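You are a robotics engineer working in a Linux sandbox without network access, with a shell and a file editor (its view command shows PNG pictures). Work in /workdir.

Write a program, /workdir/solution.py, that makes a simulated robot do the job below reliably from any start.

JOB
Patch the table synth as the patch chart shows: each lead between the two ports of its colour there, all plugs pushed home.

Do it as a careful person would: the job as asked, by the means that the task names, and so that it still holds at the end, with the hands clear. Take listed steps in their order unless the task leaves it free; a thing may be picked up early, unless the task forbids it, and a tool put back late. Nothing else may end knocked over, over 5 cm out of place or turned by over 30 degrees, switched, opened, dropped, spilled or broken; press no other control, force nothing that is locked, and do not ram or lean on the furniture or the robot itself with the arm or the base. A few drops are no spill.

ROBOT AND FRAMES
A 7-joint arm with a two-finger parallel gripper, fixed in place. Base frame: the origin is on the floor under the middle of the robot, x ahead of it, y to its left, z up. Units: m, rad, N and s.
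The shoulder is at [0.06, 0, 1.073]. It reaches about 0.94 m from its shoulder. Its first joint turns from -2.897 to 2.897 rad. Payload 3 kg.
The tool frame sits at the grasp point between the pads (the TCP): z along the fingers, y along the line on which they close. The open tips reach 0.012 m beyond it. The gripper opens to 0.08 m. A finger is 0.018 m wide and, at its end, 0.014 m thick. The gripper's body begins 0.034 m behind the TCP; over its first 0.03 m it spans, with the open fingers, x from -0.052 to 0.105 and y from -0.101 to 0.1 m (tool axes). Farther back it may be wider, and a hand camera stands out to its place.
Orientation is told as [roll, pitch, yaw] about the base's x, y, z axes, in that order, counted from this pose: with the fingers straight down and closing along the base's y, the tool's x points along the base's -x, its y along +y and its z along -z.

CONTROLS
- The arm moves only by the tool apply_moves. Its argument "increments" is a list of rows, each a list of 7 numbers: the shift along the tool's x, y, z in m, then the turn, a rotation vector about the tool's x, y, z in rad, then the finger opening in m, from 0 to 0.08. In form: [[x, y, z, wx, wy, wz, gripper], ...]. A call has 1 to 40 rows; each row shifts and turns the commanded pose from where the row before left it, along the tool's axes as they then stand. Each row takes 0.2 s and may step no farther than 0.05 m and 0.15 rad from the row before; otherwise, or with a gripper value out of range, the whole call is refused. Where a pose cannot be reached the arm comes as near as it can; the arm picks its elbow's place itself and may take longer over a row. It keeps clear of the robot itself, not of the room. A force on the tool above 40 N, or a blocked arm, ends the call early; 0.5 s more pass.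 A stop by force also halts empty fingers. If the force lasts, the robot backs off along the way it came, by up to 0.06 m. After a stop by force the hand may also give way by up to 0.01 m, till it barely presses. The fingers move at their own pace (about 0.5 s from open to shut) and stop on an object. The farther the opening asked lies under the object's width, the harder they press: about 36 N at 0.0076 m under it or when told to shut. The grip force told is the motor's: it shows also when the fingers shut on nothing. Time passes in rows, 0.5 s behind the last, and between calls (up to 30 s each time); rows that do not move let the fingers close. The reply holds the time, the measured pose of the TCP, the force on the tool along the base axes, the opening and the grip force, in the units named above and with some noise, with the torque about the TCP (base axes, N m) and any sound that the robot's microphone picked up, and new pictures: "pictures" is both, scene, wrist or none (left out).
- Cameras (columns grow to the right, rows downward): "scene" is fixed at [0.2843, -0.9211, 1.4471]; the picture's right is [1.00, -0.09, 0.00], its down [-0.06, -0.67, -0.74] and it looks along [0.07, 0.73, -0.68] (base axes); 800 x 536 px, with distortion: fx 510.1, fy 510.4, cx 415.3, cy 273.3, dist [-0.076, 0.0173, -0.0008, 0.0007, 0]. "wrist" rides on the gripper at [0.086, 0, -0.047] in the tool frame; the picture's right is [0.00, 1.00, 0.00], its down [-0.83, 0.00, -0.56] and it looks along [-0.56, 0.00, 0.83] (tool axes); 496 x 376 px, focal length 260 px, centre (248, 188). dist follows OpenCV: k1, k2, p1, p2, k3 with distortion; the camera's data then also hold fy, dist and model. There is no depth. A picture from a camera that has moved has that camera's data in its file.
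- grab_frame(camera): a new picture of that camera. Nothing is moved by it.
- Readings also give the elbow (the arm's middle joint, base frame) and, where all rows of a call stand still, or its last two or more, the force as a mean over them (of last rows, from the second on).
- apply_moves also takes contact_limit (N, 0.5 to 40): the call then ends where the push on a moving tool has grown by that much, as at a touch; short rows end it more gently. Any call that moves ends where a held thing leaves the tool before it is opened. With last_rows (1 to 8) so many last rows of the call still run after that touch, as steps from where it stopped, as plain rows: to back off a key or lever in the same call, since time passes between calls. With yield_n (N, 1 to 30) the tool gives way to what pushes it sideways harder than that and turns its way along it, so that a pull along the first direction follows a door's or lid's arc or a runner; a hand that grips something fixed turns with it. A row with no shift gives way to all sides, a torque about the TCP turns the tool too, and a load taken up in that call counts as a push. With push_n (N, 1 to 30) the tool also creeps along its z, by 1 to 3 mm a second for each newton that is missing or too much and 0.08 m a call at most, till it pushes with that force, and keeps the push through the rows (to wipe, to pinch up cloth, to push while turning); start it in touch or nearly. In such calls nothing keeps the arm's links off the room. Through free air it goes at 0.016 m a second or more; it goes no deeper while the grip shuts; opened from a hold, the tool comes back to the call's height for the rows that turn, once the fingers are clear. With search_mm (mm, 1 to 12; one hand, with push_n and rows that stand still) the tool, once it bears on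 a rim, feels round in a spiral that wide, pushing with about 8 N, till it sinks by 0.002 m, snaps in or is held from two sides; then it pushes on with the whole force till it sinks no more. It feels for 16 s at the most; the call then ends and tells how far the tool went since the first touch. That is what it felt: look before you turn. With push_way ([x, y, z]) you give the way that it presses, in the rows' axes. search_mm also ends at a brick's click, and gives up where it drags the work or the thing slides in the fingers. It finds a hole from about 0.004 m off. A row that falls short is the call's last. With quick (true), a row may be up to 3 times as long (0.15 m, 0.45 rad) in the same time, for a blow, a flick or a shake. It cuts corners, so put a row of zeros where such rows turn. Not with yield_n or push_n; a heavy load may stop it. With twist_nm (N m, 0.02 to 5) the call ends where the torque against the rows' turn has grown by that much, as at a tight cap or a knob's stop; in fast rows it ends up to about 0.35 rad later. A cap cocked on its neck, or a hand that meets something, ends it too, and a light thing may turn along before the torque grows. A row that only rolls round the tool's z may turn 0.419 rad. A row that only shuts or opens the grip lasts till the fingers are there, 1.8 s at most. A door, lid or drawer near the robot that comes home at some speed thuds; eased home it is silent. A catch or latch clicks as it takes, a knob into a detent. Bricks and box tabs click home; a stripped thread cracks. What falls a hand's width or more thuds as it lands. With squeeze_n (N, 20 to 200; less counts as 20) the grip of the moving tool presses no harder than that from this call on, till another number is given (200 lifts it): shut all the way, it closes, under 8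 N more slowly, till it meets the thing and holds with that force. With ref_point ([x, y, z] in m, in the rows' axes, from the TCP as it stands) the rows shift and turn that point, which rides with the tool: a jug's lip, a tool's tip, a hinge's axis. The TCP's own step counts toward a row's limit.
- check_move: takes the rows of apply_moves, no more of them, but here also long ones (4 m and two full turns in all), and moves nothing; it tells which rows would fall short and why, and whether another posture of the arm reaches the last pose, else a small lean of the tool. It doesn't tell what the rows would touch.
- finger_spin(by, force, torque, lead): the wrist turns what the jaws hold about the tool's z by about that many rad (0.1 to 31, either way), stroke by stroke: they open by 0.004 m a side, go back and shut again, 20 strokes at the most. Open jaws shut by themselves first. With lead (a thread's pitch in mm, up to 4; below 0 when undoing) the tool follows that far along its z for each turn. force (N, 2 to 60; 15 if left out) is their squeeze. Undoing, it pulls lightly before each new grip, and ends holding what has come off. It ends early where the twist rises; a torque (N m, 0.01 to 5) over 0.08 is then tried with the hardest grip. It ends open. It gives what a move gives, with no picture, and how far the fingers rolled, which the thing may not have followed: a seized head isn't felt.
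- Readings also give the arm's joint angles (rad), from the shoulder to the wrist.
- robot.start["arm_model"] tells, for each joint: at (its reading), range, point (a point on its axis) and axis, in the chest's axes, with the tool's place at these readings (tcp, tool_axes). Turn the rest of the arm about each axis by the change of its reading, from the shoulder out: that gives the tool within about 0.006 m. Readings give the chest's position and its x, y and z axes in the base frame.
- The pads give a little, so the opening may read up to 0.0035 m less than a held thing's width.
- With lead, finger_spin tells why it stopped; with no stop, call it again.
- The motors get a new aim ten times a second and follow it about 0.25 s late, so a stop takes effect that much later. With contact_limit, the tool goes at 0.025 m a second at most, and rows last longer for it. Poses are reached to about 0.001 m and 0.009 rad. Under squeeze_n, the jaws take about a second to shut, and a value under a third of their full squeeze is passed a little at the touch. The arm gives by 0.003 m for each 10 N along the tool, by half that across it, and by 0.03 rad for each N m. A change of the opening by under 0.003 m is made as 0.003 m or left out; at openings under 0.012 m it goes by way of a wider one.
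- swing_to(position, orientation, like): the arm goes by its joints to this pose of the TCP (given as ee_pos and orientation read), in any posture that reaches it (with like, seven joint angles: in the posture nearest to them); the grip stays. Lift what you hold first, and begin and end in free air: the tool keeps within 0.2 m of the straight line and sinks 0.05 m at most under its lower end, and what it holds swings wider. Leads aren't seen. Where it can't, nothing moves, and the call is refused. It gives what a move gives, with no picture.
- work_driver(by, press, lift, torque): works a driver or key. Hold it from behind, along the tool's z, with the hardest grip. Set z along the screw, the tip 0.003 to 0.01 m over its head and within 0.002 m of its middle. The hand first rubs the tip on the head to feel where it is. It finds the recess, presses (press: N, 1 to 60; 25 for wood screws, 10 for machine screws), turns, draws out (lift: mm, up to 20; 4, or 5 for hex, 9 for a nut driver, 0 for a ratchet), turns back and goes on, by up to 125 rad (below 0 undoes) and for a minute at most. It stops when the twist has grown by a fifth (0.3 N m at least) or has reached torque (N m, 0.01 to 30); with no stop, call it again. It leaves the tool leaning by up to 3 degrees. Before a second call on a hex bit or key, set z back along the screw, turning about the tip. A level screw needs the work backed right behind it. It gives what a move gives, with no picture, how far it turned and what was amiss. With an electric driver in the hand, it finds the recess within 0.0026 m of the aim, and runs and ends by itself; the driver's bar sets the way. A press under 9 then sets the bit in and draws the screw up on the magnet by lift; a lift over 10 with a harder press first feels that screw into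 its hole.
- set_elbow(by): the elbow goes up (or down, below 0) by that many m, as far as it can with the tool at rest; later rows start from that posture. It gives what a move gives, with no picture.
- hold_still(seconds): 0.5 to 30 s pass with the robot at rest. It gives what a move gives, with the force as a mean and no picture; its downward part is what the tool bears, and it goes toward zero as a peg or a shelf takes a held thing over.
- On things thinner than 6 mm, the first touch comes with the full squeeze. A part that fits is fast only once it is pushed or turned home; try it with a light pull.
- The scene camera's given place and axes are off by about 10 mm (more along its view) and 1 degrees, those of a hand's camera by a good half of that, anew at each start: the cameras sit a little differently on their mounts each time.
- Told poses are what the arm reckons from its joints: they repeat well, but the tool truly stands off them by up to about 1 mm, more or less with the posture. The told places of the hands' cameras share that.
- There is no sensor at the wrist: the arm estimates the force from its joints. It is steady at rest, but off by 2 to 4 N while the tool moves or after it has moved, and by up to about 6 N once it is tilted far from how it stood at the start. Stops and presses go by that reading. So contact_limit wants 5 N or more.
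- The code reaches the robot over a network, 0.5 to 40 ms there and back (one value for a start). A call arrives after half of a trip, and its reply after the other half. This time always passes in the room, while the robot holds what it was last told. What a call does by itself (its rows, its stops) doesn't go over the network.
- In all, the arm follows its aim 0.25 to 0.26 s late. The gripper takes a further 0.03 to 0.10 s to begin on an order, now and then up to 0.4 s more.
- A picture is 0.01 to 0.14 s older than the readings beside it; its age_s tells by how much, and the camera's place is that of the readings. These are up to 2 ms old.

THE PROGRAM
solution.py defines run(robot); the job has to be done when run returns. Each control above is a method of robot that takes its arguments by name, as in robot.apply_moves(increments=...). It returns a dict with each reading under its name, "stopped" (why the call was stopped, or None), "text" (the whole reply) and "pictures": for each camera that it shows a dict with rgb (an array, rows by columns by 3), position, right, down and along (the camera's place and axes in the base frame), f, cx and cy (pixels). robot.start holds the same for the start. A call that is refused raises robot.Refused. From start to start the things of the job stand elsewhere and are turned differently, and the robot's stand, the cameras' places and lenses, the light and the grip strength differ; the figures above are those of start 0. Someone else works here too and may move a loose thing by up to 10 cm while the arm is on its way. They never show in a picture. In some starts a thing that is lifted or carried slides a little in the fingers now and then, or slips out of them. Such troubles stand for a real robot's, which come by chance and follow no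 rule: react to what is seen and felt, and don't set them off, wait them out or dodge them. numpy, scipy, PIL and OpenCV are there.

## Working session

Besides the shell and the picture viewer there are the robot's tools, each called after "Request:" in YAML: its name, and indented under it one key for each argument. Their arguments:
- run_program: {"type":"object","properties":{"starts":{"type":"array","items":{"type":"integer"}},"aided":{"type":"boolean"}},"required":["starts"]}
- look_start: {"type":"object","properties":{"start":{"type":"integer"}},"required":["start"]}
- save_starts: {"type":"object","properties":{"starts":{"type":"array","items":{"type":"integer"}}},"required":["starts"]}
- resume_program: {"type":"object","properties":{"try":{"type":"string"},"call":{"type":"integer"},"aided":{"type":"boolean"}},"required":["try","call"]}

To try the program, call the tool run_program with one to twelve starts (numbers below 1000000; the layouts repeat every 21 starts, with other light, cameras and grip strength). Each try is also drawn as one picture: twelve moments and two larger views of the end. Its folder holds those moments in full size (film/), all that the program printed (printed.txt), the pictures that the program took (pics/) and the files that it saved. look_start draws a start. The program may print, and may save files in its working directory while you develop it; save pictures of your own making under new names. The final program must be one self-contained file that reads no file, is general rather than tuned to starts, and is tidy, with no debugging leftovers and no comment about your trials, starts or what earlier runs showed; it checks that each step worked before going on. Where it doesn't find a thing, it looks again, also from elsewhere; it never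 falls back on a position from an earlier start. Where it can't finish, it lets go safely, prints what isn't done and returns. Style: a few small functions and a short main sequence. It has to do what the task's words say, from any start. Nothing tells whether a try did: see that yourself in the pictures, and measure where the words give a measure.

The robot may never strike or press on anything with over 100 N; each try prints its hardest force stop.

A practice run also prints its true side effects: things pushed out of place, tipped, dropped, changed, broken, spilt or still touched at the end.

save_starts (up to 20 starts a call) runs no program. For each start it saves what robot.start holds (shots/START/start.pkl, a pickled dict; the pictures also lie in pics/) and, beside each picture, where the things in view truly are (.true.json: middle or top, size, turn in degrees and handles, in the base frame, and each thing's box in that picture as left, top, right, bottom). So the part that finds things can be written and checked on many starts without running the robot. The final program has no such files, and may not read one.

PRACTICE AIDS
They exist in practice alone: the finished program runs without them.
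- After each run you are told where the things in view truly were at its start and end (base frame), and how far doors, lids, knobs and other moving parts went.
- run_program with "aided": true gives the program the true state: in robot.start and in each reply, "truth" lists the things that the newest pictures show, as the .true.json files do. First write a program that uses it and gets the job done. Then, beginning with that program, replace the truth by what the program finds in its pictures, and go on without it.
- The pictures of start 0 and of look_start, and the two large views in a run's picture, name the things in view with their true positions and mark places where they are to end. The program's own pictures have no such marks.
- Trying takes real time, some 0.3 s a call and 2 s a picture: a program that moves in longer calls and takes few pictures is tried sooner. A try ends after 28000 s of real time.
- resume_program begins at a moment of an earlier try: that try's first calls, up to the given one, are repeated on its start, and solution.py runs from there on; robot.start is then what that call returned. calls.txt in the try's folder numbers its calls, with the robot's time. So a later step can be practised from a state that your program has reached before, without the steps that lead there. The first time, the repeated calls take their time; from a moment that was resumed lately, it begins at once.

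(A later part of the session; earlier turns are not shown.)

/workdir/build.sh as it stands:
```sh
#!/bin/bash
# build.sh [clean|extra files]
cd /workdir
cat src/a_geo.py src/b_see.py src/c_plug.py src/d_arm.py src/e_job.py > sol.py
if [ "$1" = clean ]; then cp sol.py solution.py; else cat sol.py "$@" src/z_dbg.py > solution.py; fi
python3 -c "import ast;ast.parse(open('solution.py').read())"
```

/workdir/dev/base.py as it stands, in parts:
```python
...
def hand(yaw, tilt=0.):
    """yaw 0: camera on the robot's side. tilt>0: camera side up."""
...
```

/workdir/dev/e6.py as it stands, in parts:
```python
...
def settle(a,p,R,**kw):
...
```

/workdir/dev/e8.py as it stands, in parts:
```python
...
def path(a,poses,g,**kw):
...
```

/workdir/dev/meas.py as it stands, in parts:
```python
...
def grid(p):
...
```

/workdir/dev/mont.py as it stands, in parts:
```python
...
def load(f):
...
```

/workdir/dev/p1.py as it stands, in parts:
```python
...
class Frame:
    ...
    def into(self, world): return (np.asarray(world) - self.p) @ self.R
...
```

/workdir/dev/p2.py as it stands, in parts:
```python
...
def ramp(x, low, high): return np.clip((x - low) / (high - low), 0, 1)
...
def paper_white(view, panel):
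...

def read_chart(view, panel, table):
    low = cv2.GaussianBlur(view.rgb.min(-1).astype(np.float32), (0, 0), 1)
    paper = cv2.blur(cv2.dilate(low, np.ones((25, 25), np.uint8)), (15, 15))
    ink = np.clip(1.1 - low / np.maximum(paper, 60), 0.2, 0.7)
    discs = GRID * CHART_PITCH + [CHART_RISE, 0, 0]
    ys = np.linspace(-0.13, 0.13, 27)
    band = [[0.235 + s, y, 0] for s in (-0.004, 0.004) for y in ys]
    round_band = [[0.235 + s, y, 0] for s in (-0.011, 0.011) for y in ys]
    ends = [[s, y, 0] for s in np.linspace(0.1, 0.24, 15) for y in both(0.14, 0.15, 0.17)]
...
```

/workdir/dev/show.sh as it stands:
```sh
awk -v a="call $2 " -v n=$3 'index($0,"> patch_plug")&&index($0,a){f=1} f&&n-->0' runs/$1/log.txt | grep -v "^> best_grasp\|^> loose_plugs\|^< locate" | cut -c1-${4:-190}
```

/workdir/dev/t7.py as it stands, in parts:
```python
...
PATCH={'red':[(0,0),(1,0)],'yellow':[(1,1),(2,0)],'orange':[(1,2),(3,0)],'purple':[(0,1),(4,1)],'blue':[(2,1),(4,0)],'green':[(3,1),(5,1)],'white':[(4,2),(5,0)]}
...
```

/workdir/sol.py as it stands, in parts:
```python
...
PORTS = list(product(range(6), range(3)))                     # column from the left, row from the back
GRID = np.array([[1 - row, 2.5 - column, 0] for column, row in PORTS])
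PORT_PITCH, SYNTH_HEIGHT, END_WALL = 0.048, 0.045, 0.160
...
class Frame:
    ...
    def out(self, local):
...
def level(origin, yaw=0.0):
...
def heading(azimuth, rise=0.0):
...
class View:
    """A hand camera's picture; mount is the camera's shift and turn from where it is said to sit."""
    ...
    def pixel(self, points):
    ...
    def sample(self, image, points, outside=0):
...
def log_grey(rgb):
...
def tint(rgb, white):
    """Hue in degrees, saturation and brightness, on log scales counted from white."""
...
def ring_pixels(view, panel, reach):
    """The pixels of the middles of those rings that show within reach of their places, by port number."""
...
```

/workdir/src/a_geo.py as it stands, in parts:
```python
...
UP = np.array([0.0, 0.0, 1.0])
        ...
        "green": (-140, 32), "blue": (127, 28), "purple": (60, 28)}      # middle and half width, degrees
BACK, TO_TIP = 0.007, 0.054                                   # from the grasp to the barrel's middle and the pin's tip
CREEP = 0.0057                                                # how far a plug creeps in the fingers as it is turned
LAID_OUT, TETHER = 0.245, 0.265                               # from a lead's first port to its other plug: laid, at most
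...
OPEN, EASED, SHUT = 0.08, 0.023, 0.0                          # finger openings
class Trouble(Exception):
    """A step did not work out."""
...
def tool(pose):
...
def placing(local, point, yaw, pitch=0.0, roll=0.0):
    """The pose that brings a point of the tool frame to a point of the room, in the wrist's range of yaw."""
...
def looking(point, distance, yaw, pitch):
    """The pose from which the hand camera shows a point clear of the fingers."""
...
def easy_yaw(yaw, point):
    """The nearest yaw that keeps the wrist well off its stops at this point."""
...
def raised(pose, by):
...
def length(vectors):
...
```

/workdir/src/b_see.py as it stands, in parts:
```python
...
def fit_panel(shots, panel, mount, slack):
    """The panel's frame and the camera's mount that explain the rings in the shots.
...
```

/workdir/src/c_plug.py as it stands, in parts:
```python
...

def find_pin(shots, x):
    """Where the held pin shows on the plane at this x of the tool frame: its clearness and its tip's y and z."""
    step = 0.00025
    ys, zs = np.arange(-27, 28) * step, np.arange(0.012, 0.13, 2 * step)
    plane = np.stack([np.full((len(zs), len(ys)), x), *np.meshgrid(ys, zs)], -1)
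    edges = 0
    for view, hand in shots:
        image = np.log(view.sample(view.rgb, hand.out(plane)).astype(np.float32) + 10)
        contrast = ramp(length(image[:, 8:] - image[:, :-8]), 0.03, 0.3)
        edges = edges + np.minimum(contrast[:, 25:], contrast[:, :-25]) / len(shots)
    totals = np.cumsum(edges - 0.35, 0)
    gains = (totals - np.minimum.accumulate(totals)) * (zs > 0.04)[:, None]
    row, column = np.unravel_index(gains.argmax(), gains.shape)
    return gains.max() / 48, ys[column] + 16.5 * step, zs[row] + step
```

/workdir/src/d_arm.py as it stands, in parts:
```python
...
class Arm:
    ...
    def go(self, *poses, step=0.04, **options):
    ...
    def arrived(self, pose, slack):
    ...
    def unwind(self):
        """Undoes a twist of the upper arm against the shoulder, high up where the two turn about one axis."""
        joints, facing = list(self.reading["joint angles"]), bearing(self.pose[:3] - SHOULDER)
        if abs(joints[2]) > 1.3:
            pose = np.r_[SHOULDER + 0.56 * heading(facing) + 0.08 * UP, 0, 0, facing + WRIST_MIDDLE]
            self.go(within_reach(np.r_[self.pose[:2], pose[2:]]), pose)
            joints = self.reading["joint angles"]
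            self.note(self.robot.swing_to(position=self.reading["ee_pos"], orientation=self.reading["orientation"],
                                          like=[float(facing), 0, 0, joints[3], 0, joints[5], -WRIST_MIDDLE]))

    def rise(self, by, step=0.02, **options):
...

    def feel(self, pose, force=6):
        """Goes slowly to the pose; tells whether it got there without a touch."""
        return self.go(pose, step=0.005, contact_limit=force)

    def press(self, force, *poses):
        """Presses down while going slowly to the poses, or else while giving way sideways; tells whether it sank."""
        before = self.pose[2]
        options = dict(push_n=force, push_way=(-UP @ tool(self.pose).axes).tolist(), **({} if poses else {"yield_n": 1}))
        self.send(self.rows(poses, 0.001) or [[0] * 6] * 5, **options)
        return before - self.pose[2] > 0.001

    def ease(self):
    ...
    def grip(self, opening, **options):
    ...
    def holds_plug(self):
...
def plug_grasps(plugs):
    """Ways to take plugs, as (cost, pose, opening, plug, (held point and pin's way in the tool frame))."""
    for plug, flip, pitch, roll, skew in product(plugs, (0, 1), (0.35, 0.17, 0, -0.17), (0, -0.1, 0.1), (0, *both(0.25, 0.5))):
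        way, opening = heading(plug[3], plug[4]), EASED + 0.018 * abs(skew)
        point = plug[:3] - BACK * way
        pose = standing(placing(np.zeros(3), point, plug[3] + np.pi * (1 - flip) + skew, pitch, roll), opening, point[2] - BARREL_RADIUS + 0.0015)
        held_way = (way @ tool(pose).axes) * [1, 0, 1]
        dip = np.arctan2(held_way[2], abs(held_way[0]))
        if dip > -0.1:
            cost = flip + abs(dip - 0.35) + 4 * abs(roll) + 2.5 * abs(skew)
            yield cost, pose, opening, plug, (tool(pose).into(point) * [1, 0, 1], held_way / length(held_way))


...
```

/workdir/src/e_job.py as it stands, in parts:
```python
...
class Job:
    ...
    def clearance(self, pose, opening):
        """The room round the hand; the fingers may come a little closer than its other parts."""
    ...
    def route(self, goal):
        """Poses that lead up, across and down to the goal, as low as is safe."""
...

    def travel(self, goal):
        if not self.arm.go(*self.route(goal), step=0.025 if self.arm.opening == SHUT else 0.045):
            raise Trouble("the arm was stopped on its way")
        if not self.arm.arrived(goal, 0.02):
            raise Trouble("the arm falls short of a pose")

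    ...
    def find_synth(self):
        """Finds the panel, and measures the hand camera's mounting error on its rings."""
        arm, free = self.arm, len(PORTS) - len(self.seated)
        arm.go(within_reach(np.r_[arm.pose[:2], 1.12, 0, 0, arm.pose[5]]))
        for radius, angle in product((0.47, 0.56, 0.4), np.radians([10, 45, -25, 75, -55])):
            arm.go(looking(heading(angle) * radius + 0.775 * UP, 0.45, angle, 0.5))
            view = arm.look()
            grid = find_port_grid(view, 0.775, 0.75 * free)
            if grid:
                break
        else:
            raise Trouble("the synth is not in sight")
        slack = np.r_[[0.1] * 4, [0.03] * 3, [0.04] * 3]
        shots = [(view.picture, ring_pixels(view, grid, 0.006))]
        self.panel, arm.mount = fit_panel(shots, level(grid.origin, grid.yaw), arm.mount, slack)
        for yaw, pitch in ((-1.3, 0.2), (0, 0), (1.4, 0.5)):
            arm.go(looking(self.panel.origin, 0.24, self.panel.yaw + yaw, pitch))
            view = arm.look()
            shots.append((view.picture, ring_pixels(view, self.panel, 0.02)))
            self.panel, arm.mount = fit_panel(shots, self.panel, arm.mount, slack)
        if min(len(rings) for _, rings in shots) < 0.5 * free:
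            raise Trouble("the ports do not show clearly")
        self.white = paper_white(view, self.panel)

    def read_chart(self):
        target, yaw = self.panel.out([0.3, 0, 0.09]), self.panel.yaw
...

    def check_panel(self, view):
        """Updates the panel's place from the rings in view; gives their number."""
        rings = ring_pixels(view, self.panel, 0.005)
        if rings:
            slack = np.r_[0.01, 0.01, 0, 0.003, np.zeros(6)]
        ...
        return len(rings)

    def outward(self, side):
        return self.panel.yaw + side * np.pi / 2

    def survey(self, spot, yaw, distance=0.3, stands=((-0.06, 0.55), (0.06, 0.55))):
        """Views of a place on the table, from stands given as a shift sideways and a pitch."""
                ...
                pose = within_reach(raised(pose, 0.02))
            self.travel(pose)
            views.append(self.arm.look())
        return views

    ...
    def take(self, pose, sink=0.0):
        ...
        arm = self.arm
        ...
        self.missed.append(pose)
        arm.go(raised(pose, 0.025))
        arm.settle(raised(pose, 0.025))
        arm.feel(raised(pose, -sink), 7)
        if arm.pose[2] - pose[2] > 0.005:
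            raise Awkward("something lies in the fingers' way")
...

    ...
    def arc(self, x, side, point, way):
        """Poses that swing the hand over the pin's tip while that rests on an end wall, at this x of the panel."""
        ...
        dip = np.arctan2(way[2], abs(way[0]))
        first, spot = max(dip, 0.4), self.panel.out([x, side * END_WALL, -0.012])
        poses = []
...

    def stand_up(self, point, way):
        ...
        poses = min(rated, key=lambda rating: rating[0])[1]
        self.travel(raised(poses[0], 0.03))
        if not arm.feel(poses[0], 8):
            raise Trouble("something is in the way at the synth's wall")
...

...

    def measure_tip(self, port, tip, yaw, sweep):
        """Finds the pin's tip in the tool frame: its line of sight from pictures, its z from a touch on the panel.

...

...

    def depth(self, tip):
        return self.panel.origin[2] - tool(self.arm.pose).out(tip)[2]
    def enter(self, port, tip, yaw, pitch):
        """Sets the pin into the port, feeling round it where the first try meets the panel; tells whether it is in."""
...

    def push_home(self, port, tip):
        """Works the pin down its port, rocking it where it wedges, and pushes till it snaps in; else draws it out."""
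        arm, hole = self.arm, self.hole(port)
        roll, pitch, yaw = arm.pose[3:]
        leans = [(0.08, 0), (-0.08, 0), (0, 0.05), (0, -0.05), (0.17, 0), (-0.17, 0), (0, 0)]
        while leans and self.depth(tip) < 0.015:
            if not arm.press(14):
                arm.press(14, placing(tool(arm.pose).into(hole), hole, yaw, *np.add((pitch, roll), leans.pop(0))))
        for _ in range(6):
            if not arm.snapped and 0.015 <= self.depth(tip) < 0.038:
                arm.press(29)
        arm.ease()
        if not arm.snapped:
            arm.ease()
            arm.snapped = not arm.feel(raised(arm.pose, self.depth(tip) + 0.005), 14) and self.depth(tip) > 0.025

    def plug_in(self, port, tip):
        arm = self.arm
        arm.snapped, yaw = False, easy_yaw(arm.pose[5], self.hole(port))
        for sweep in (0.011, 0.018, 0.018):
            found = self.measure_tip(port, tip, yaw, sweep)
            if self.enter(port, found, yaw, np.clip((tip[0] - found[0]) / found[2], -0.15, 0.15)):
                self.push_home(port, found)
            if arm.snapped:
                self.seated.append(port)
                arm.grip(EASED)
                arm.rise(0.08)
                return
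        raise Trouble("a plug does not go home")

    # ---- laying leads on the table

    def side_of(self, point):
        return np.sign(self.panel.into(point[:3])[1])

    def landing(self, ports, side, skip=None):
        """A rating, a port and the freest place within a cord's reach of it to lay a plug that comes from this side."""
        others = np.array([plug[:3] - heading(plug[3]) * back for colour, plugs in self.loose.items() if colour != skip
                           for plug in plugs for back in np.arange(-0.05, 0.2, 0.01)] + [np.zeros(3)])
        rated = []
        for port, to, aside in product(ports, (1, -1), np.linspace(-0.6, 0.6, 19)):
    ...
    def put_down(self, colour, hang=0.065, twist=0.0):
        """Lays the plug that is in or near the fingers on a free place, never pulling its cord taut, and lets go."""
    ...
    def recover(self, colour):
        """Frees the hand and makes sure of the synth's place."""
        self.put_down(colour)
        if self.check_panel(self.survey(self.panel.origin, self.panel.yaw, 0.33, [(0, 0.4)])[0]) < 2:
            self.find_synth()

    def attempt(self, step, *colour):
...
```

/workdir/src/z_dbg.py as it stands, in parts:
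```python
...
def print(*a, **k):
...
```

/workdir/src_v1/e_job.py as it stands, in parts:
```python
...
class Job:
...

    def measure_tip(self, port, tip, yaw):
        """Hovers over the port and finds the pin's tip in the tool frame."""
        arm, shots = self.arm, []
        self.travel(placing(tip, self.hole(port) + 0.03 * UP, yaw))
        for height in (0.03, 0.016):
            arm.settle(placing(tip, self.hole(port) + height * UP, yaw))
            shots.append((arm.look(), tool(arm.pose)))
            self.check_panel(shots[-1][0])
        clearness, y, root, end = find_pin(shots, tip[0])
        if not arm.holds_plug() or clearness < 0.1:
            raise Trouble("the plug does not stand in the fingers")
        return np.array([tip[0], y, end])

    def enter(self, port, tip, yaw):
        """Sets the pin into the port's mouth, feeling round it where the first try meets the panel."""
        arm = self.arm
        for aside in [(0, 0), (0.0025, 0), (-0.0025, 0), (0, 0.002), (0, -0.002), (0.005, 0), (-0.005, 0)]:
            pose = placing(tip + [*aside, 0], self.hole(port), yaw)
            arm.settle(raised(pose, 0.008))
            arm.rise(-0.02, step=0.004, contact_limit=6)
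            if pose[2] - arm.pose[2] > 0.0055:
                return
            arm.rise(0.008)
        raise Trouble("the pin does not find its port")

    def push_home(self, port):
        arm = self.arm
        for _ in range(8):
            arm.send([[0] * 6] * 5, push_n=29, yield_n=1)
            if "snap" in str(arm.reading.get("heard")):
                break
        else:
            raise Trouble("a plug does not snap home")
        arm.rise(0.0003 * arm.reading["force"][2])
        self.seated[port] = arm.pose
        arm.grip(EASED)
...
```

View /workdir/v/a.png

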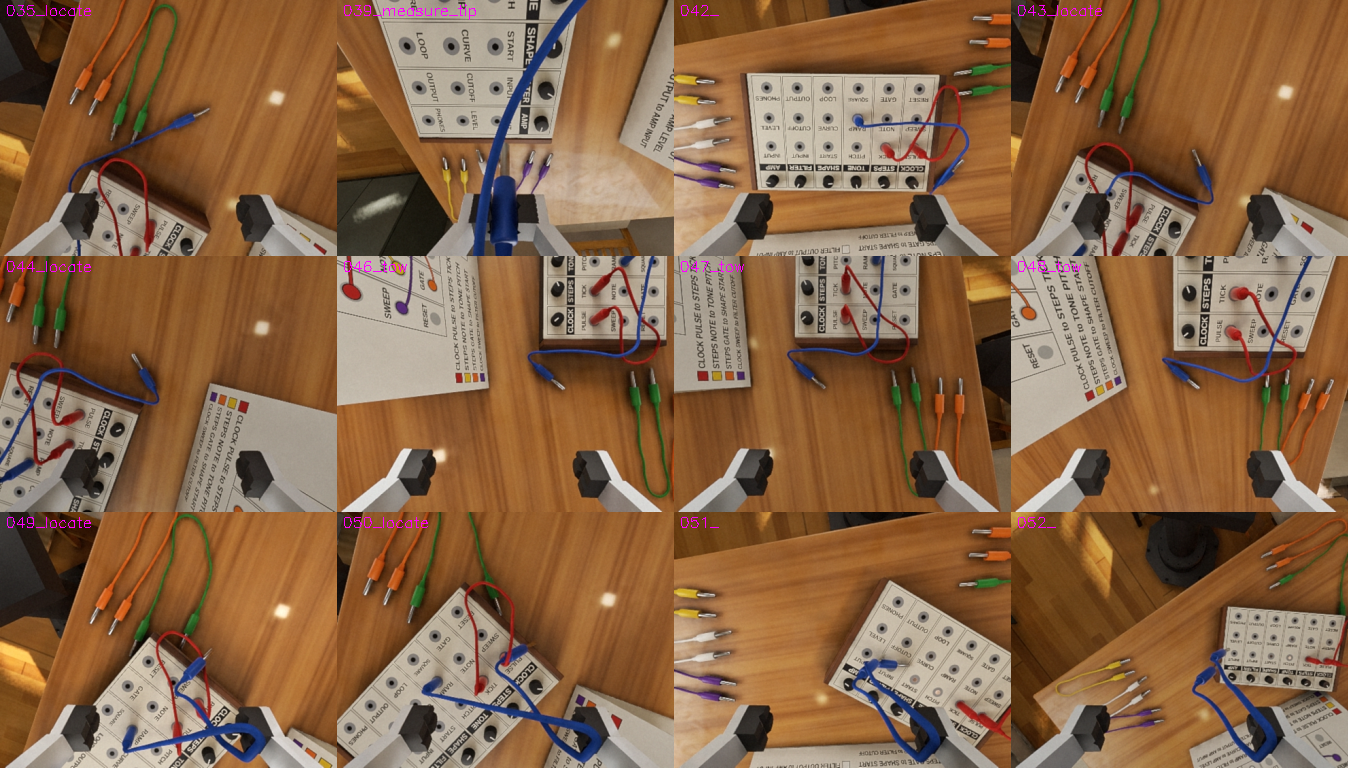

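View /workdir/runs/024_start133/film.png

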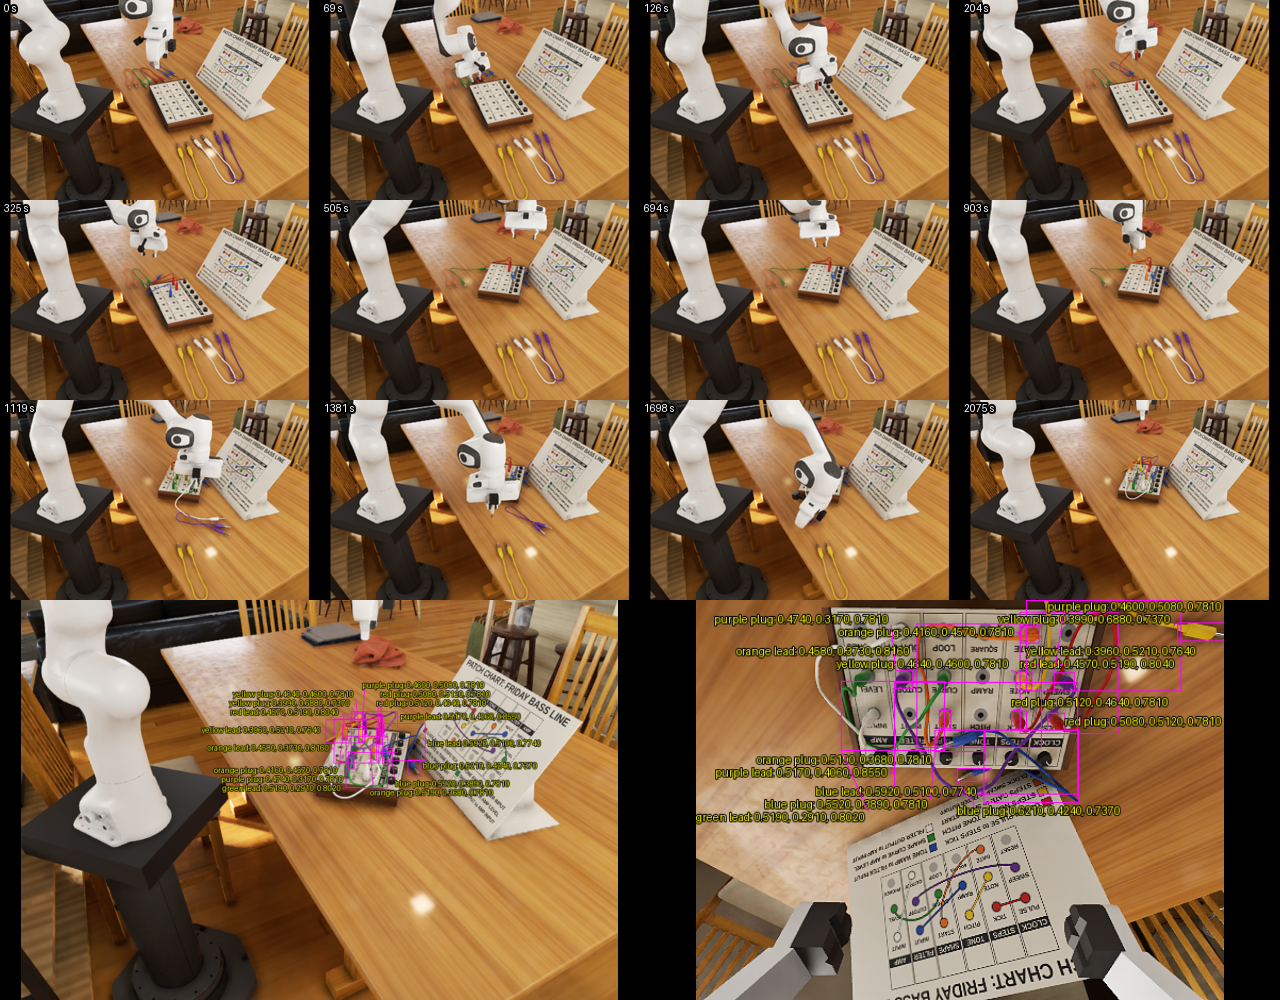

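```bash
cd /workdir && cat > dev/t14.py <<'EOF'
import sys,glob,pickle,re; sys.path.insert(0,'/workdir')
from sol import *
from multiprocessing import Pool
def one(f):
    p=pickle.load(open(f,'rb'))
    if not p['panel'] or not p['chart']: return None
    v=View(p,p['mount']); P=level(*p['panel']); r=ring_pixels(v,P,0.005)
    holes=P.out(GRID*PORT_PITCH); px=v.pixel(holes)
    inview=(px[:,0]>12)&(px[:,0]<484)&(px[:,1]>12)&(px[:,1]<265)
    free=np.array([q not in p['seated'] for q in PORTS]); found=np.array([i in r for i in range(18)])
    g=log_grey(v.rgb); dark=[]
    for i in r:
        c=cv2.getRectSubPix(g,(1,1),tuple(map(float,r[i])))[0,0]; ring=np.median(v.sample(g,(holes[i]+0.0065*heading(np.arange(12)*np.pi/6))[None]))
        sat=tint(cv2.getRectSubPix(v.rgb,(1,1),tuple(map(float,r[i])))[0,0],p['white'])[1]
        dark.append((bool(free[i]),round(float(c-ring),2),round(float(sat),2)))
    return f,int((inview&free).sum()),int((found&free).sum()),int((found&~free).sum()),dark
if __name__=='__main__':
    fs=sorted(f for f in glob.glob('runs/024_*/*.pkl') if re.search(r'_(locate|measure_tip|end|)\.pkl',f))
    R=[r for r in Pool(4).map(one,fs) if r]; pickle.dump(R,open('/tmp/rings.pkl','wb'))
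    for d in ('22','88','66','133'):
        for tag in ('_.pkl','locate','measure_tip'):
            print(d,tag,' '.join(f'{r[0].split("/")[-1][:3]}:{r[2]}/{r[1]}' if tag=='_.pkl' else f'{r[2]}/{r[1]}' for r in R if f'start{d}/' in r[0] and tag in r[0])[:900])
EOF
nproc; time python3 dev/t14.py
```

```text
2
22 _.pkl 039:15/15 081:9/11 117:7/7 125:7/7
22 locate 0/0 0/0 4/0 3/0 0/0 0/0 1/0 1/0 1/0 1/0 2/1 3/3 2/0 2/0 2/1 2/1 1/1 1/1 1/0 1/0 0/0 0/0 0/0 2/0 2/0 2/1 0/0 0/0 0/0 1/1 1/0 0/0 1/1 1/1 1/0 2/0
22 measure_tip 13/13 12/12 10/10 4/5 5/5 5/5 8/8 8/8 8/8 14/13 12/11 9/6 14/13 11/11 9/6 5/6 4/6 5/6 7/6 5/6 5/6 11/12 12/11 10/10 11/12 12/11 9/10 8/7 7/7 6/7 4/4 4/4 4/4 3/4 3/4 3/4 8/7 8/7 6/6 7/7 7/6 5/5 4/4 4/4 4/4 4/4 4/4 4/4 4/5 4/5 4/4 4/5 4/5 5/4 4/5 4/5 3/4 4/5 4/5 3/4 2/2 2/2 2/2
88 _.pkl 039:15/15 044:15/15 105:7/7
88 locate 3/3 3/3 4/0 3/0 0/0 2/2 2/0 2/0 2/0 1/0 2/2 1/1 0/0 0/0 2/0 1/0 2/1 2/1 2/0 3/1 1/0 1/0 1/1 3/1 0/0 0/0 0/0 1/1 0/0 1/0 1/1 1/1 1/0 2/0
88 measure_tip 12/12 12/12 10/10 5/5 5/5 5/5 8/8 9/8 9/8 11/12 10/10 9/6 11/12 9/10 9/7 6/6 5/6 6/6 12/12 10/9 8/10 9/8 9/8 6/8 4/4 4/4 4/4 8/7 7/8 8/6 7/7 7/6 4/5 4/4 4/4 4/4 4/5 5/5 4/4 4/5 5/5 3/4 5/5 4/5 3/3 5/5 4/5 3/3 2/2 2/2 2/2
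66 _.pkl 039:15/15 050:15/15 057:15/15 069:0/15 070:0/15 071:14/13 072:15/15 073:14/14 077:15/15 080:15/15 092:0/15 093:0/15 094:13/13 095:15/15 096:14/14 108:15/15 112:15/15 119:15/15 129:10/15 134:10/15 141:12/15 148:12/15 153:12/15 160:12/15 167:12/15 172:12/15 182:11/15 189:12/15 194:12/15 201:12/15 208:12/15 213:12/15 223:12/15 228:12/15 235:12/15 242:12/15 249:12/15 254:12/15 259:12/15 266:12/15 271:12/15 278:12/15 283:12/15 290:12/15 297:12/15 302:11/15 307:12/15 313:0/15 314:0/15 315:13/13 316:14/15 317:14/14 322:15/15 337:13/14 366:11/11 391:3/9 394:4/9
66 locate 3/2 3/3 2/0 3/1 0/0 3/3 0/0 1/0 0/0 1/0 0/0 0/0 0/0 0/0 0/6 0/8 13/12 12/13 0/0 0/0 0/6 0/6 0/0 0/0 9/8 9/8 15/11 14/9 0/0 0/0 3/3 3/3 3/1 5/4 0/0 0/0 0/0 4/1 0/0 0/0 0/0 0/0 3/4 4/4 1/0 2/0 0/0 0/0 2/0 3/1 0/0 0/0 2/0 3/0 1/0 2/1 0/0 0/0 1/0 2/0 1/0 2/0 0/0 0/0 1/0 2/1 1/0 3/1 7/7 4/3 0/0 0/0 1/0 3/1 0/0 0/0 2/0 2/0 0/0 0/0 1/0 3/0 1/0 0/0 0/0 0/0 1/0 3/1 2/0 5/1 2/1 5/1 0/0 3/1 2/0 3/0 5/0 6/0 0/0 1/0 2/0 3/1 1/0 0/0 8/1 2/0 3/0 2/0 3/2 2/2
66 measure_tip 10/9 9/9 9/10 5/5 5/5 5/5 6/6 6/6 6/6 13/14 11/12 10/9 13/14 11/12 8/9 14/14 12/12 10/9 1/12 3/12 11/11 11/11 10/12 8/12 7/6 5/6 9/12 7/12 8/10 7/9 7/9 5/9 7/9 6/9 10/10 10/10 7/9 6/10 8/8 8/8 9/11 6/11 8/8 8/8 7/10 6/10 8/11 6/11 7/10 6/9 7/8 5/8 0/8 9/8 8/8 7/7 9/8 9/8 7/7 12/12 10/12 9/9 12/12 11/12 9/9 5/6 5/6 5/6 8/8 8/8 8/8 4/4 4/4 4/4 9/9 7/9 6/8 3/4 3/4 3/4 3/4 3/4 0/4
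133 _.pkl 042:15/15 045:15/15 051:0/15 052:0/15 053:13/14 054:15/15 055:14/13 059:0/15 060:0/15 061:15/14 062:15/15 063:15/13 066:15/15 070:15/15 073:15/15 077:15/15 080:15/15 084:15/15 087:15/15 091:15/15 094:15/15 098:15/15 156:10/10 166:9/9 181:8/8 203:6/6 205:5/6 207:6/6 209:6/6 211:6/6 213:6/6 215:6/6 217:6/6
133 locate 4/4 4/4 4/0 3/0 0/1 2/2 2/0 4/2 3/1 5/3 0/0 1/1 15/15 13/13 14/13 15/12 14/13 15/12 14/13 15/12 14/13 15/12 13/12 3/3 4/0 6/0 10/10 6/6 5/0 6/0 0/0 0/0 3/0 1/0 2/0 1/0 0/0 0/0 1/0 1/0 0/0 0/0 1/0 1/0 0/0 0/0 2/1 2/1 2/1 2/1 2/1 2/1 2/1 2/1
133 measure_tip 12/12 12/12 11/10 14/12 13/9 10/5 15/12 12/9 10/5 12/12 12/12 11/10 9/9 9/9 9/9 10/10 10/10 10/9 10/10 10/10 10/9 14/14 13/12 12/9 11/11 10/11 8/8 7/7 7/7 6/6 9/9 9/9 7/6 9/9 9/9 7/6 9/9 9/9 7/6 4/4 4/4 4/4 3/4 4/4 4/4 4/4 4/4 4/4 7/7 7/5 4/4 5/5 5/5 5/5 7/7 7/6 6/4 5/5 5/5 5/4 5/5 5/5 5/4 5/5 5/5 5/4
real	0m23.605s
user	0m45.778s
sys	0m0.261s
```

```bash
cd /workdir && python3 - <<'EOF'
import pickle,numpy as np
R=pickle.load(open('/tmp/rings.pkl','rb'))
for d in ('22','88','133'):
    D=[x for r in R if f'start{d}/' in r[0] and ('_.pkl' in r[0] or 'end' in r[0]) for x in r[4]]
    fr=np.array([x[1:] for x in D if x[0]]); print(d,'free',len(fr),np.percentile(fr,[2,50,90,98],axis=0).T.round(2).tolist())
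    print('   seated',[x[1:] for x in D if not x[0]][:50])
    D=[x for r in R if f'start{d}/' in r[0] and 'measure' in r[0] for x in r[4]]
    fr=np.array([x[1:] for x in D if x[0]]); print(d,'free',len(fr),np.percentile(fr,[2,50,90,98],axis=0).T.round(2).tolist())
    se=np.array([x[1:] for x in D if not x[0]]); print('   seated',len(se),[tuple(x) for x in se[(se[:,0]<-0.5)].tolist()][:40])
EOF
```

```text
22 free 39 [[-2.1, -1.89, -1.66, -1.2], [0.02, 0.1, 0.2, 0.41]]
   seated [(-0.02, 0.79), (-0.17, 0.87), (-0.35, 1.04), (-0.1, 0.87), (-0.04, 0.78), (-0.33, 1.09), (-0.01, 0.77), (-0.14, 0.91), (0.01, 0.78), (-0.33, 1.02)]
22 free 398 [[-2.34, -1.85, -0.06, 0.31], [0.01, 0.07, 0.17, 1.0]]
   seated 89 []
88 free 39 [[-2.0, -1.51, -1.39, -0.84], [0.03, 0.07, 0.13, 0.46]]
   seated [(-0.0, 0.0), (-0.05, 0.54), (-0.28, 0.91), (0.34, 0.99), (0.03, 0.78), (-0.38, 0.98), (-0.1, 0.7), (-0.4, 0.77), (-0.39, 1.08), (-0.48, 0.81)]
88 free 325 [[-2.2, -1.45, -0.85, 0.02], [0.01, 0.06, 0.14, 0.99]]
   seated 52 []
133 free 347 [[-1.92, -1.54, -0.99, 0.02], [0.03, 0.1, 0.2, 0.97]]
   seated [(-0.1, 0.87), (-0.23, 0.88), (-0.16, 0.87), (-0.43, 0.93), (-0.02, 0.94), (-1.55, 0.04), (-0.36, 1.28), (-1.34, 0.09), (-2.03, 0.1), (-1.44, 0.1), (-0.41, 1.4), (-1.09, 0.16), (-0.18, 1.41), (-0.02, 0.9), (-2.03, 0.15), (-0.11, 0.92), (-1.82, 0.23), (-0.15, 0.96), (-1.96, 0.17), (-0.14, 0.87), (-1.96, 0.25), (-0.12, 0.91), (-1.86, 0.13), (-0.21, 0.98), (-1.9, 0.24), (-0.15, 0.95), (-1.7, 0.14), (-0.14, 0.9), (-2.11, 0.16), (-0.14, 0.92), (-1.74, 0.07), (-0.12, 0.91), (-1.72, 0.2), (-0.19, 0.93), (-1.91, 0.26), (-0.18, 0.9), (-0.13, 1.24), (-2.0, 0.19), (-0.13, 0.86), (-0.11, 1.33), (-1.85, 0.13), (0.04, 0.68), (-0.46, 1.01), (-0.16, 0.92), (-0.14, 1.18), (-1.88, 0.09), (-0.73, 1.23), (-0.18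, 0.89), (-0.09, 1.18), (-1.63, 0.12)]
133 free 527 [[-2.02, -1.55, -0.83, -0.03], [0.02, 0.08, 0.18, 0.96]]
   seated 56 [(-1.82, 0.1), (-2.18, 0.25), (-2.3, 0.13), (-1.83, 0.07), (-2.0, 0.11), (-1.93, 0.06), (-1.7, 0.12), (-1.64, 0.11), (-1.64, 0.07), (-1.38, 0.04), (-1.24, 0.07), (-1.31, 0.08), (-1.32, 0.08), (-1.51, 0.13), (-1.38, 0.05), (-1.45, 0.09), (-1.36, 0.06), (-1.38, 0.04), (-1.39, 0.07), (-1.23, 0.07), (-1.31, 0.06), (-1.46, 0.04), (-1.79, 0.09), (-1.72, 0.16), (-1.39, 0.06), (-1.9, 0.46), (-1.69, 0.1), (-1.56, 0.03), (-1.78, 0.29), (-1.71, 0.08), (-1.83, 0.04), (-1.8, 0.4), (-1.78, 0.03), (-1.55, 0.09)]
```

```bash
cd /workdir && python3 dev/mont.py v/a.png 4 0.68 runs/024_start88/040_*.pkl runs/024_start88/042_*.pkl runs/024_start88/043_*.pkl runs/024_start22/113_*.pkl runs/024_start22/115_*.pkl runs/024_start22/116_*.pkl runs/024_start66/362_*.pkl runs/024_start66/365_*.pkl runs/024_start66/168_*.pkl runs/024_start66/171_*.pkl runs/024_start133/164_*.pkl $(ls runs/024_start88/*_end.pkl); bash dev/show.sh 024_start88 194 14 200; bash dev/show.sh 024_start22 680 16 220 | grep "^<"
```

```text
> patch_plug [purple] call 194 t 368.3 q [0.972, 0.185, -0.461, 2.056, 0.044, 1.316, -0.113]
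> pick [purple] call 194 t 368.3 q [0.972, 0.185, -0.461, 2.056, 0.044, 1.316, -0.113]
> locate [purple] call 194 t 368.3 q [0.972, 0.185, -0.461, 2.056, 0.044, 1.316, -0.113]
  pic 040_locate
  pic 041_locate
< loose_plugs [[0.7665, [0.7083 0.0897 0.7356 1.8958 0.    ]]] cpu 1.2
< best_grasp [[ 0.7129  0.0839  0.7445  0.      0.35   -1.2458], 0.0230, [0.7083 0.0897 0.7356 1.8958 0.    ], [[-0.003  -0.      0.0083], [0.9394 0.     0.3429]]] cpu 0.2
  pic 042_pick
  pic 043_pick
< loose_plugs [[0.5984, [0.7188 0.069  0.7356 5.2817 0.    ]]] cpu 1.0
< loose_plugs [[0.7611, [0.5553 0.3417 0.7356 0.6136 0.    ]]] cpu 1.6
< best_grasp [[0.5495 0.3377 0.7445 0.1    0.     3.7552], 0.0230, [0.5553 0.3417 0.7356 0.6136 0.    ], [[ 0.     -0.      0.0089], [ 1. -0. -0.]]] cpu 0.4
< loose_plugs [[0.7966, [0.554  0.3414 0.7356 0.6345 0.    ]]] cpu 2.2
< best_grasp [[0.5483 0.3373 0.7445 0.1    0.     3.7761], 0.0230, [0.554  0.3414 0.7356 0.6345 0.    ], [[ 0.     -0.      0.0089], [1. 0. 0.]]] cpu 0.4
```

View /workdir/v/a.png

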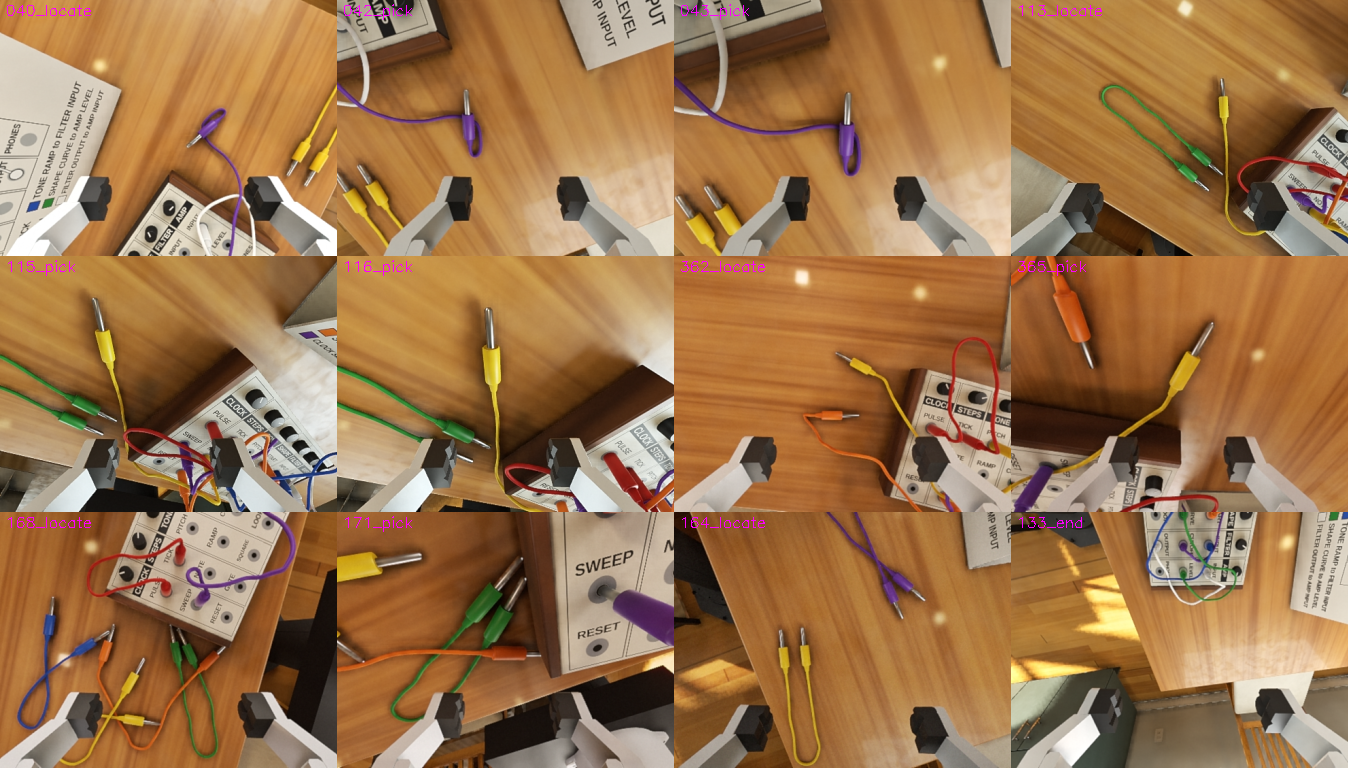

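```bash
cd /workdir && rm -rf src_v3 && cp -r src src_v3 && cat > dev/ed.py <<'EOF'
def sub(path, a, b):
    s = open(path).read(); assert s.count(a) == 1, (path, a, s.count(a)); open(path, 'w').write(s.replace(a, b))
def between(path, a, b, new):
    s = open(path).read(); i = s.index(a); j = s.index(b, i) if b else len(s); open(path, 'w').write(s[:i] + new + s[j:])
g, b, c, d, e = ('src/%s.py' % n for n in ('a_geo', 'b_see', 'c_plug', 'd_arm', 'e_job'))
EOF
python3 - <<'EOF'
import sys; sys.path.insert(0,'dev')
from ed import *
sub(g, 'BACK, TO_TIP = 0.007, 0.054 ', 'BACK, TO_TIP = 0.004, 0.051 ')
sub(g, 'CREEP = 0.0057 ', 'CREEP = 0.0059 ')
between(c, 'def find_pin(', None, '''def find_pin(shots, x):
    """Where the held pin shows on the plane at this x of the tool frame: its clearness and its tip's y and z.

    The pin has two long edges and an end, and it stays the same while the ground behind it changes.
    """
    step = 0.00025
    ys, zs = np.arange(-27, 28) * step, np.arange(0.012, 0.11, step)
    plane = np.stack([np.full((len(zs), len(ys)), x), *np.meshgrid(ys, zs)], -1)
    images = np.log([view.sample(view.rgb, hand.out(plane)).astype(np.float32) + 10 for view, hand in shots])
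    across = ramp(length(images[:, :, 8:] - images[:, :, :-8]), 0.03, 0.3)
    along = ramp(length(np.roll(images, 6, 1) - np.roll(images, -6, 1)), 0.03, 0.3).mean(0)
    same = ramp(np.ptp(images, axis=0).mean(-1), 0.3, 0.08)
    along, same = (cv2.blur(image, (15, 1))[:, 16:-17] for image in (along, same))
    totals = np.cumsum(np.median(np.minimum(across[:, :, 25:], across[:, :, :-25]), 0) + 0.5 * same - 0.65, 0)
    score = ((totals - np.minimum.accumulate(totals)) / 96 + 0.14 * along) * (zs > 0.04)[:, None]
    row, column = np.unravel_index(score.argmax(), score.shape)
    return score.max(), ys[column] + 16.5 * step, zs[row]


''')
sub(d, '{"yield_n": 1}', '{"yield_n": 3}')
sub(d, 'if abs(joints[2]) > 1.3:', 'if abs(joints[2]) > 0.9:')
sub(d, '''    def feel(self, pose, force=6):
        """Goes slowly to the pose; tells whether it got there without a touch."""
        return self.go(pose, step=0.005, contact_limit=force)
''', '''    def feel(self, pose, force=6, step=0.005):
        """Goes slowly to the pose; tells whether it got there without a touch."""
        return self.go(pose, step=step, contact_limit=force)
''')
sub(d, 'if dip > -0.1:', 'if dip > -0.03:')
sub(e, '''    def travel(self, goal):
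        if not self.arm.go(*self.route(goal), step=0.025 if self.arm.opening == SHUT else 0.045):
            raise Trouble("the arm was stopped on its way")
        if not self.arm.arrived(goal, 0.02):
''', '''    def travel(self, goal, slack=0.02):
        if not self.arm.go(*self.route(goal), step=0.025 if self.arm.opening == SHUT else 0.045):
            raise Trouble("the arm was stopped on its way")
        if not self.arm.arrived(goal, slack):
''')
sub(e, '''            self.travel(pose)
            views.append''', '''            self.travel(pose, 0.15)
            views.append''')
between(e, '        slack = np.r_[[0.1] * 4', '    def read_chart', '''        slack = np.r_[[0.1] * 4, [0.03] * 3, [0.04] * 3]
        shots = [(view.picture, ring_pixels(view, grid, 0.006))]
        panel, mount = fit_panel(shots, level(grid.origin, grid.yaw), arm.mount, slack)
        for yaw, pitch in ((-1.3, 0.2), (0, 0), (1.4, 0.5)):
            arm.go(looking(panel.origin, 0.24, panel.yaw + yaw, pitch))
            view = View(arm.look().picture, mount)
            shots.append((view.picture, ring_pixels(view, panel, 0.02)))
            panel, mount = fit_panel(shots, panel, mount, slack)
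        if min(len(rings) for _, rings in shots) < max(0.5 * free, 4):
            raise Trouble("the ports do not show clearly")
        self.panel, arm.mount, self.white = panel, mount, paper_white(view, panel)

''')
between(e, '    def check_panel(', '    def outward(', '''    def check_panel(self, view, share):
        """Tells whether this share of the free ports in view show where they should; then updates the panel's place."""
        rings = ring_pixels(view, self.panel, 0.005)
        free = [number for number, port in enumerate(PORTS) if port not in self.seated]
        in_view = (abs(view.pixel(self.panel.out(GRID[free] * PORT_PITCH)) - [248, 138]) < [236, 126]).all(1)
        if not rings or len(rings.keys() & free) < share * in_view.sum():
            return False
        slack = np.r_[0.01, 0.01, 0, 0.003, np.zeros(6)]
        self.panel, _ = fit_panel([(view.picture, rings)], self.panel, self.arm.mount, slack)
        return True

    def inspect(self):
        """Makes sure of the synth's place, and that no port has lost its plug."""
        def overview():
            return self.survey(self.panel.origin, self.panel.yaw, 0.33, [(0, 0.4)])[0]

        view = overview()
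        if not self.check_panel(view, 0.9):
            self.find_synth()
            view = overview()
        for number, (u, v) in ring_pixels(view, self.panel, 0.003).items():
            if PORTS[number] in self.seated and tint(cv2.getRectSubPix(view.rgb, (1, 1), (u, v)), self.white)[2] < -1.5:
                self.seated.remove(PORTS[number])

''')
sub(e, '''        arm.go(raised(pose, 0.025))
        arm.settle(raised(pose, 0.025))
        arm.feel(raised(pose, -sink), 7)
''', '''        arm.settle(raised(pose, 0.08))
        if arm.feel(raised(pose, 0.008), 8):
            arm.feel(raised(pose, -sink), 7, 0.002)
''')
sub(e, 'first, spot = max(dip, 0.4),', 'first, spot = np.clip(0.4, dip, dip + 0.25),')
sub(e, '''        self.travel(raised(poses[0], 0.03))
''', '''        self.travel(raised(poses[0], 0.07))
''')
between(e, '    def measure_tip(', '    def depth(', '''    def measure_tip(self, port, tip, yaw):
        """Finds the pin's tip in the tool frame: its z from a touch beside the port, its line of sight from pictures."""
        arm, shots = self.arm, []

        def beside(height):
            return placing(tip + [0, 0.012, 0], self.hole(port) + height * UP, yaw)

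        def look():
            shots.append((arm.look(), tool(arm.pose)))
            return self.check_panel(shots[-1][0], 0.5)

        self.travel(beside(0.1))
        if not look():
            raise Trouble("the ports are not where they were")
        arm.go(beside(0.016), step=0.012)
        if arm.feel(beside(-0.018), step=0.004):
            raise Trouble("a plug does not stand in the fingers")
        tip = np.array([tip[0], 0, arm.pose[2] - self.panel.origin[2]])
        for height in (0.045, 0.016):
            arm.go(beside(height), step=0.012)
            look()
        clearness, y, end = find_pin(shots, tip[0])
        eye = shots[-1][1].into(shots[-1][0].camera.origin)
        ray = np.array([tip[0], y, end - 0.0016]) - eye
        found = eye + ray * (tip[2] - eye[2]) / ray[2]
        if not arm.holds_plug() or abs(found[0] - tip[0]) > 0.018 and clearness > 0.3:
            raise Trouble("a plug does not stand in the fingers")
        return found if clearness > 0.3 else tip

    def sweep(self, port, tip, yaw, radius):
        """Leads the pin round the port just over the panel, so that no cord stays under the plug's shoulder."""
        offsets = [*(radius * heading(np.linspace(0.5, 2.5, 9) * np.pi)), np.zeros(3)]
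        self.arm.go(*(placing(tip + offset, self.hole(port) + 0.0025 * UP, yaw) for offset in offsets), step=0.01)

''')
between(e, '    def push_home(', '    # ---- laying leads', '''    def push_home(self, port, tip):
        """Works the pin down its port, rocking it where it wedges, and pushes till it snaps in."""
        arm, hole = self.arm, self.hole(port)
        roll, pitch, yaw = arm.pose[3:]
        leans = [(0.08, 0), (-0.08, 0), (0.17, 0), (-0.17, 0), (0, 0.05), (0, -0.05), (0, 0)]
        while arm.holds_plug() and leans and self.depth(tip) < 0.015:
            if not arm.press(14) and arm.holds_plug():
                arm.press(14, placing(tool(arm.pose).into(hole), hole, yaw, *np.add((pitch, roll), leans.pop(0))))
        for _ in range(7):
            if arm.holds_plug() and not arm.snapped and 0.015 <= self.depth(tip) < 0.038:
                arm.press(29)
        arm.ease()

    def regrip(self, port):
        """Takes hold of a plug that has left the fingers and stands in its port; gives about where its tip is."""
        arm = self.arm
        pose = placing(np.zeros(3), self.hole(port) + 0.044 * UP, arm.pose[5])
        arm.grip(EASED)
        arm.go(np.r_[arm.pose[:2], pose[2] + 0.035, arm.pose[3:]], raised(pose, 0.035), step=0.01)
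        arm.feel(pose, 8)
        arm.grip(SHUT)
        if not arm.holds_plug():
            raise Trouble("a plug slipped out")
        return np.array([0, 0, 0.056])

    def plug_in(self, port, expected):
        """Plugs the upright plug in. It is home once it snaps or withstands a pull, which else draws it out again."""
        arm = self.arm
        arm.snapped, yaw = False, easy_yaw(arm.pose[5], self.hole(port))
        for radius in (0.011, 0.018, 0.018):
            tip = self.measure_tip(port, expected, yaw)
            self.sweep(port, tip, yaw, radius)
            if not self.enter(port, tip, yaw, np.clip((expected[0] - tip[0]) / tip[2], -0.15, 0.15)):
                continue
            self.push_home(port, tip)
            if not arm.snapped and not arm.holds_plug():
                tip = expected = self.regrip(port)
                self.push_home(port, tip)
            if arm.snapped or not arm.feel(raised(arm.pose, self.depth(tip) + 0.005), 14) and self.depth(tip) > 0.025:
                self.seated.append(port)
                arm.grip(EASED)
                arm.rise(0.08)
                return
        raise Trouble("a plug does not go home")

''')
sub(e, '''        self.put_down(colour)
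        if self.check_panel(self.survey(self.panel.origin, self.panel.yaw, 0.33, [(0, 0.4)])[0]) < 2:
            self.find_synth()
''', '''        self.put_down(colour)
        self.inspect()
''')
EOF
./build.sh && cat > dev/t15.py <<'EOF'
import sys,glob,pickle,re; sys.path.insert(0,'/workdir/dev')
from t7 import *
j,V,ps=load(glob.glob('runs/024_start22/*_end.pkl')[0])
j.seated=[p for v in PATCH.values() for p in v]
plug=np.r_[0.5,0.3,j.table+0.007,0,0]
seen=set()
for cost,pose,op,_,(pt,way) in plug_grasps([plug]):
    key=(round(pt[2],4),round(way[0],2),round(way[2],2))
    if key in seen or op>0.0231: continue
    seen.add(key); r=[]
    for side in (1,-1):
        r.append(max(min(j.clearance(p,0.014) for p in j.arc(x,side,pt,way)[:6:2]) for x in np.arange(-0.055,0.12,0.007)))
    print(key,np.round(r,4))
# emptiness
for d in ('22','88','133','66'):
    out=[]
    for f in sorted(glob.glob(f'runs/024_start{d}/*_.pkl')+glob.glob(f'runs/024_start{d}/*_end.pkl'))[4:]:
        p=pickle.load(open(f,'rb')); v=View(p,p['mount'])
        for n,(u,w) in ring_pixels(v,level(*p['panel']),0.003).items():
            out.append((PORTS[n] in p['seated'],float(tint(cv2.getRectSubPix(v.rgb,(1,1),(u,w)),p['white'])[2].item())))
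    o=np.array(out); print(d,'free',np.percentile(o[o[:,0]==0,1],[5,50,80,95]),'seated',np.sort(o[o[:,0]==1,1]).round(1)[:40])
EOF
python3 dev/t15.py
```

```text
(np.float64(0.0083), np.float64(0.94), np.float64(0.34)) [0.021 0.026]
(np.float64(0.0105), np.float64(0.94), np.float64(0.34)) [0.022 0.027]
(np.float64(0.0077), np.float64(0.99), np.float64(0.17)) [0.018 0.018]
(np.float64(0.0101), np.float64(0.99), np.float64(0.17)) [0.018 0.02 ]
(np.float64(0.0065), np.float64(1.0), np.float64(0.0)) [0.007 0.007]
(np.float64(0.0089), np.float64(1.0), np.float64(0.0)) [0.01 0.01]
(np.float64(0.0065), np.float64(-1.0), np.float64(0.0)) [0.016 0.022]
(np.float64(0.0089), np.float64(-1.0), np.float64(0.0)) [0.018 0.023]
(np.float64(0.0077), np.float64(-0.99), np.float64(0.17)) [0.018 0.023]
(np.float64(0.0101), np.float64(-0.99), np.float64(0.17)) [0.017 0.024]
22 free [-2.316 -2.111 -1.949 -1.628] seated [-0.7 -0.7 -0.5 -0.3 -0.2 -0.2 -0.2 -0.2 -0.1 -0.1 -0.1  0.   0.1]
88 free [-2.198 -1.814 -1.736 -1.106] seated [-0.9 -0.9 -0.7 -0.6 -0.6 -0.6 -0.5 -0.5 -0.3 -0.2 -0.2 -0.1 -0.  -0. ]
133 free [-2.048 -1.776 -1.635 -0.917] seated [-2.3 -2.3 -2.3 -2.2 -2.2 -2.2 -2.2 -2.1 -2.1 -2.1 -2.1 -2.1 -2.  -2.  -2.  -2.  -2.  -2.  -1.9 -1.9 -1.9 -1.9 -1.9 -1.9 -1.9 -1.6 -1.6 -1.2 -1.  -1.  -0.9 -0.9 -0.9 -0.8 -0.8 -0.8 -0.8 -0.8 -0.8
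 -0.8]
66 free [-2.031 -1.774 -1.678 -0.361] seated [-1.8 -1.8 -1.8 -1.8 -1.8 -1.8 -1.8 -1.8 -1.8 -1.7 -1.7 -1.7 -1.7 -1.7 -1.7 -1.7 -1.7 -1.7 -1.7 -1.7 -1.7 -1.7 -1.7 -1.7 -1.7 -1.7 -1.7 -1.7 -1.7 -1.6 -1.6 -1.6 -1.6 -1.6 -1.6 -1.6 -1.6 -1.6 -1.6
 -1.6]
```

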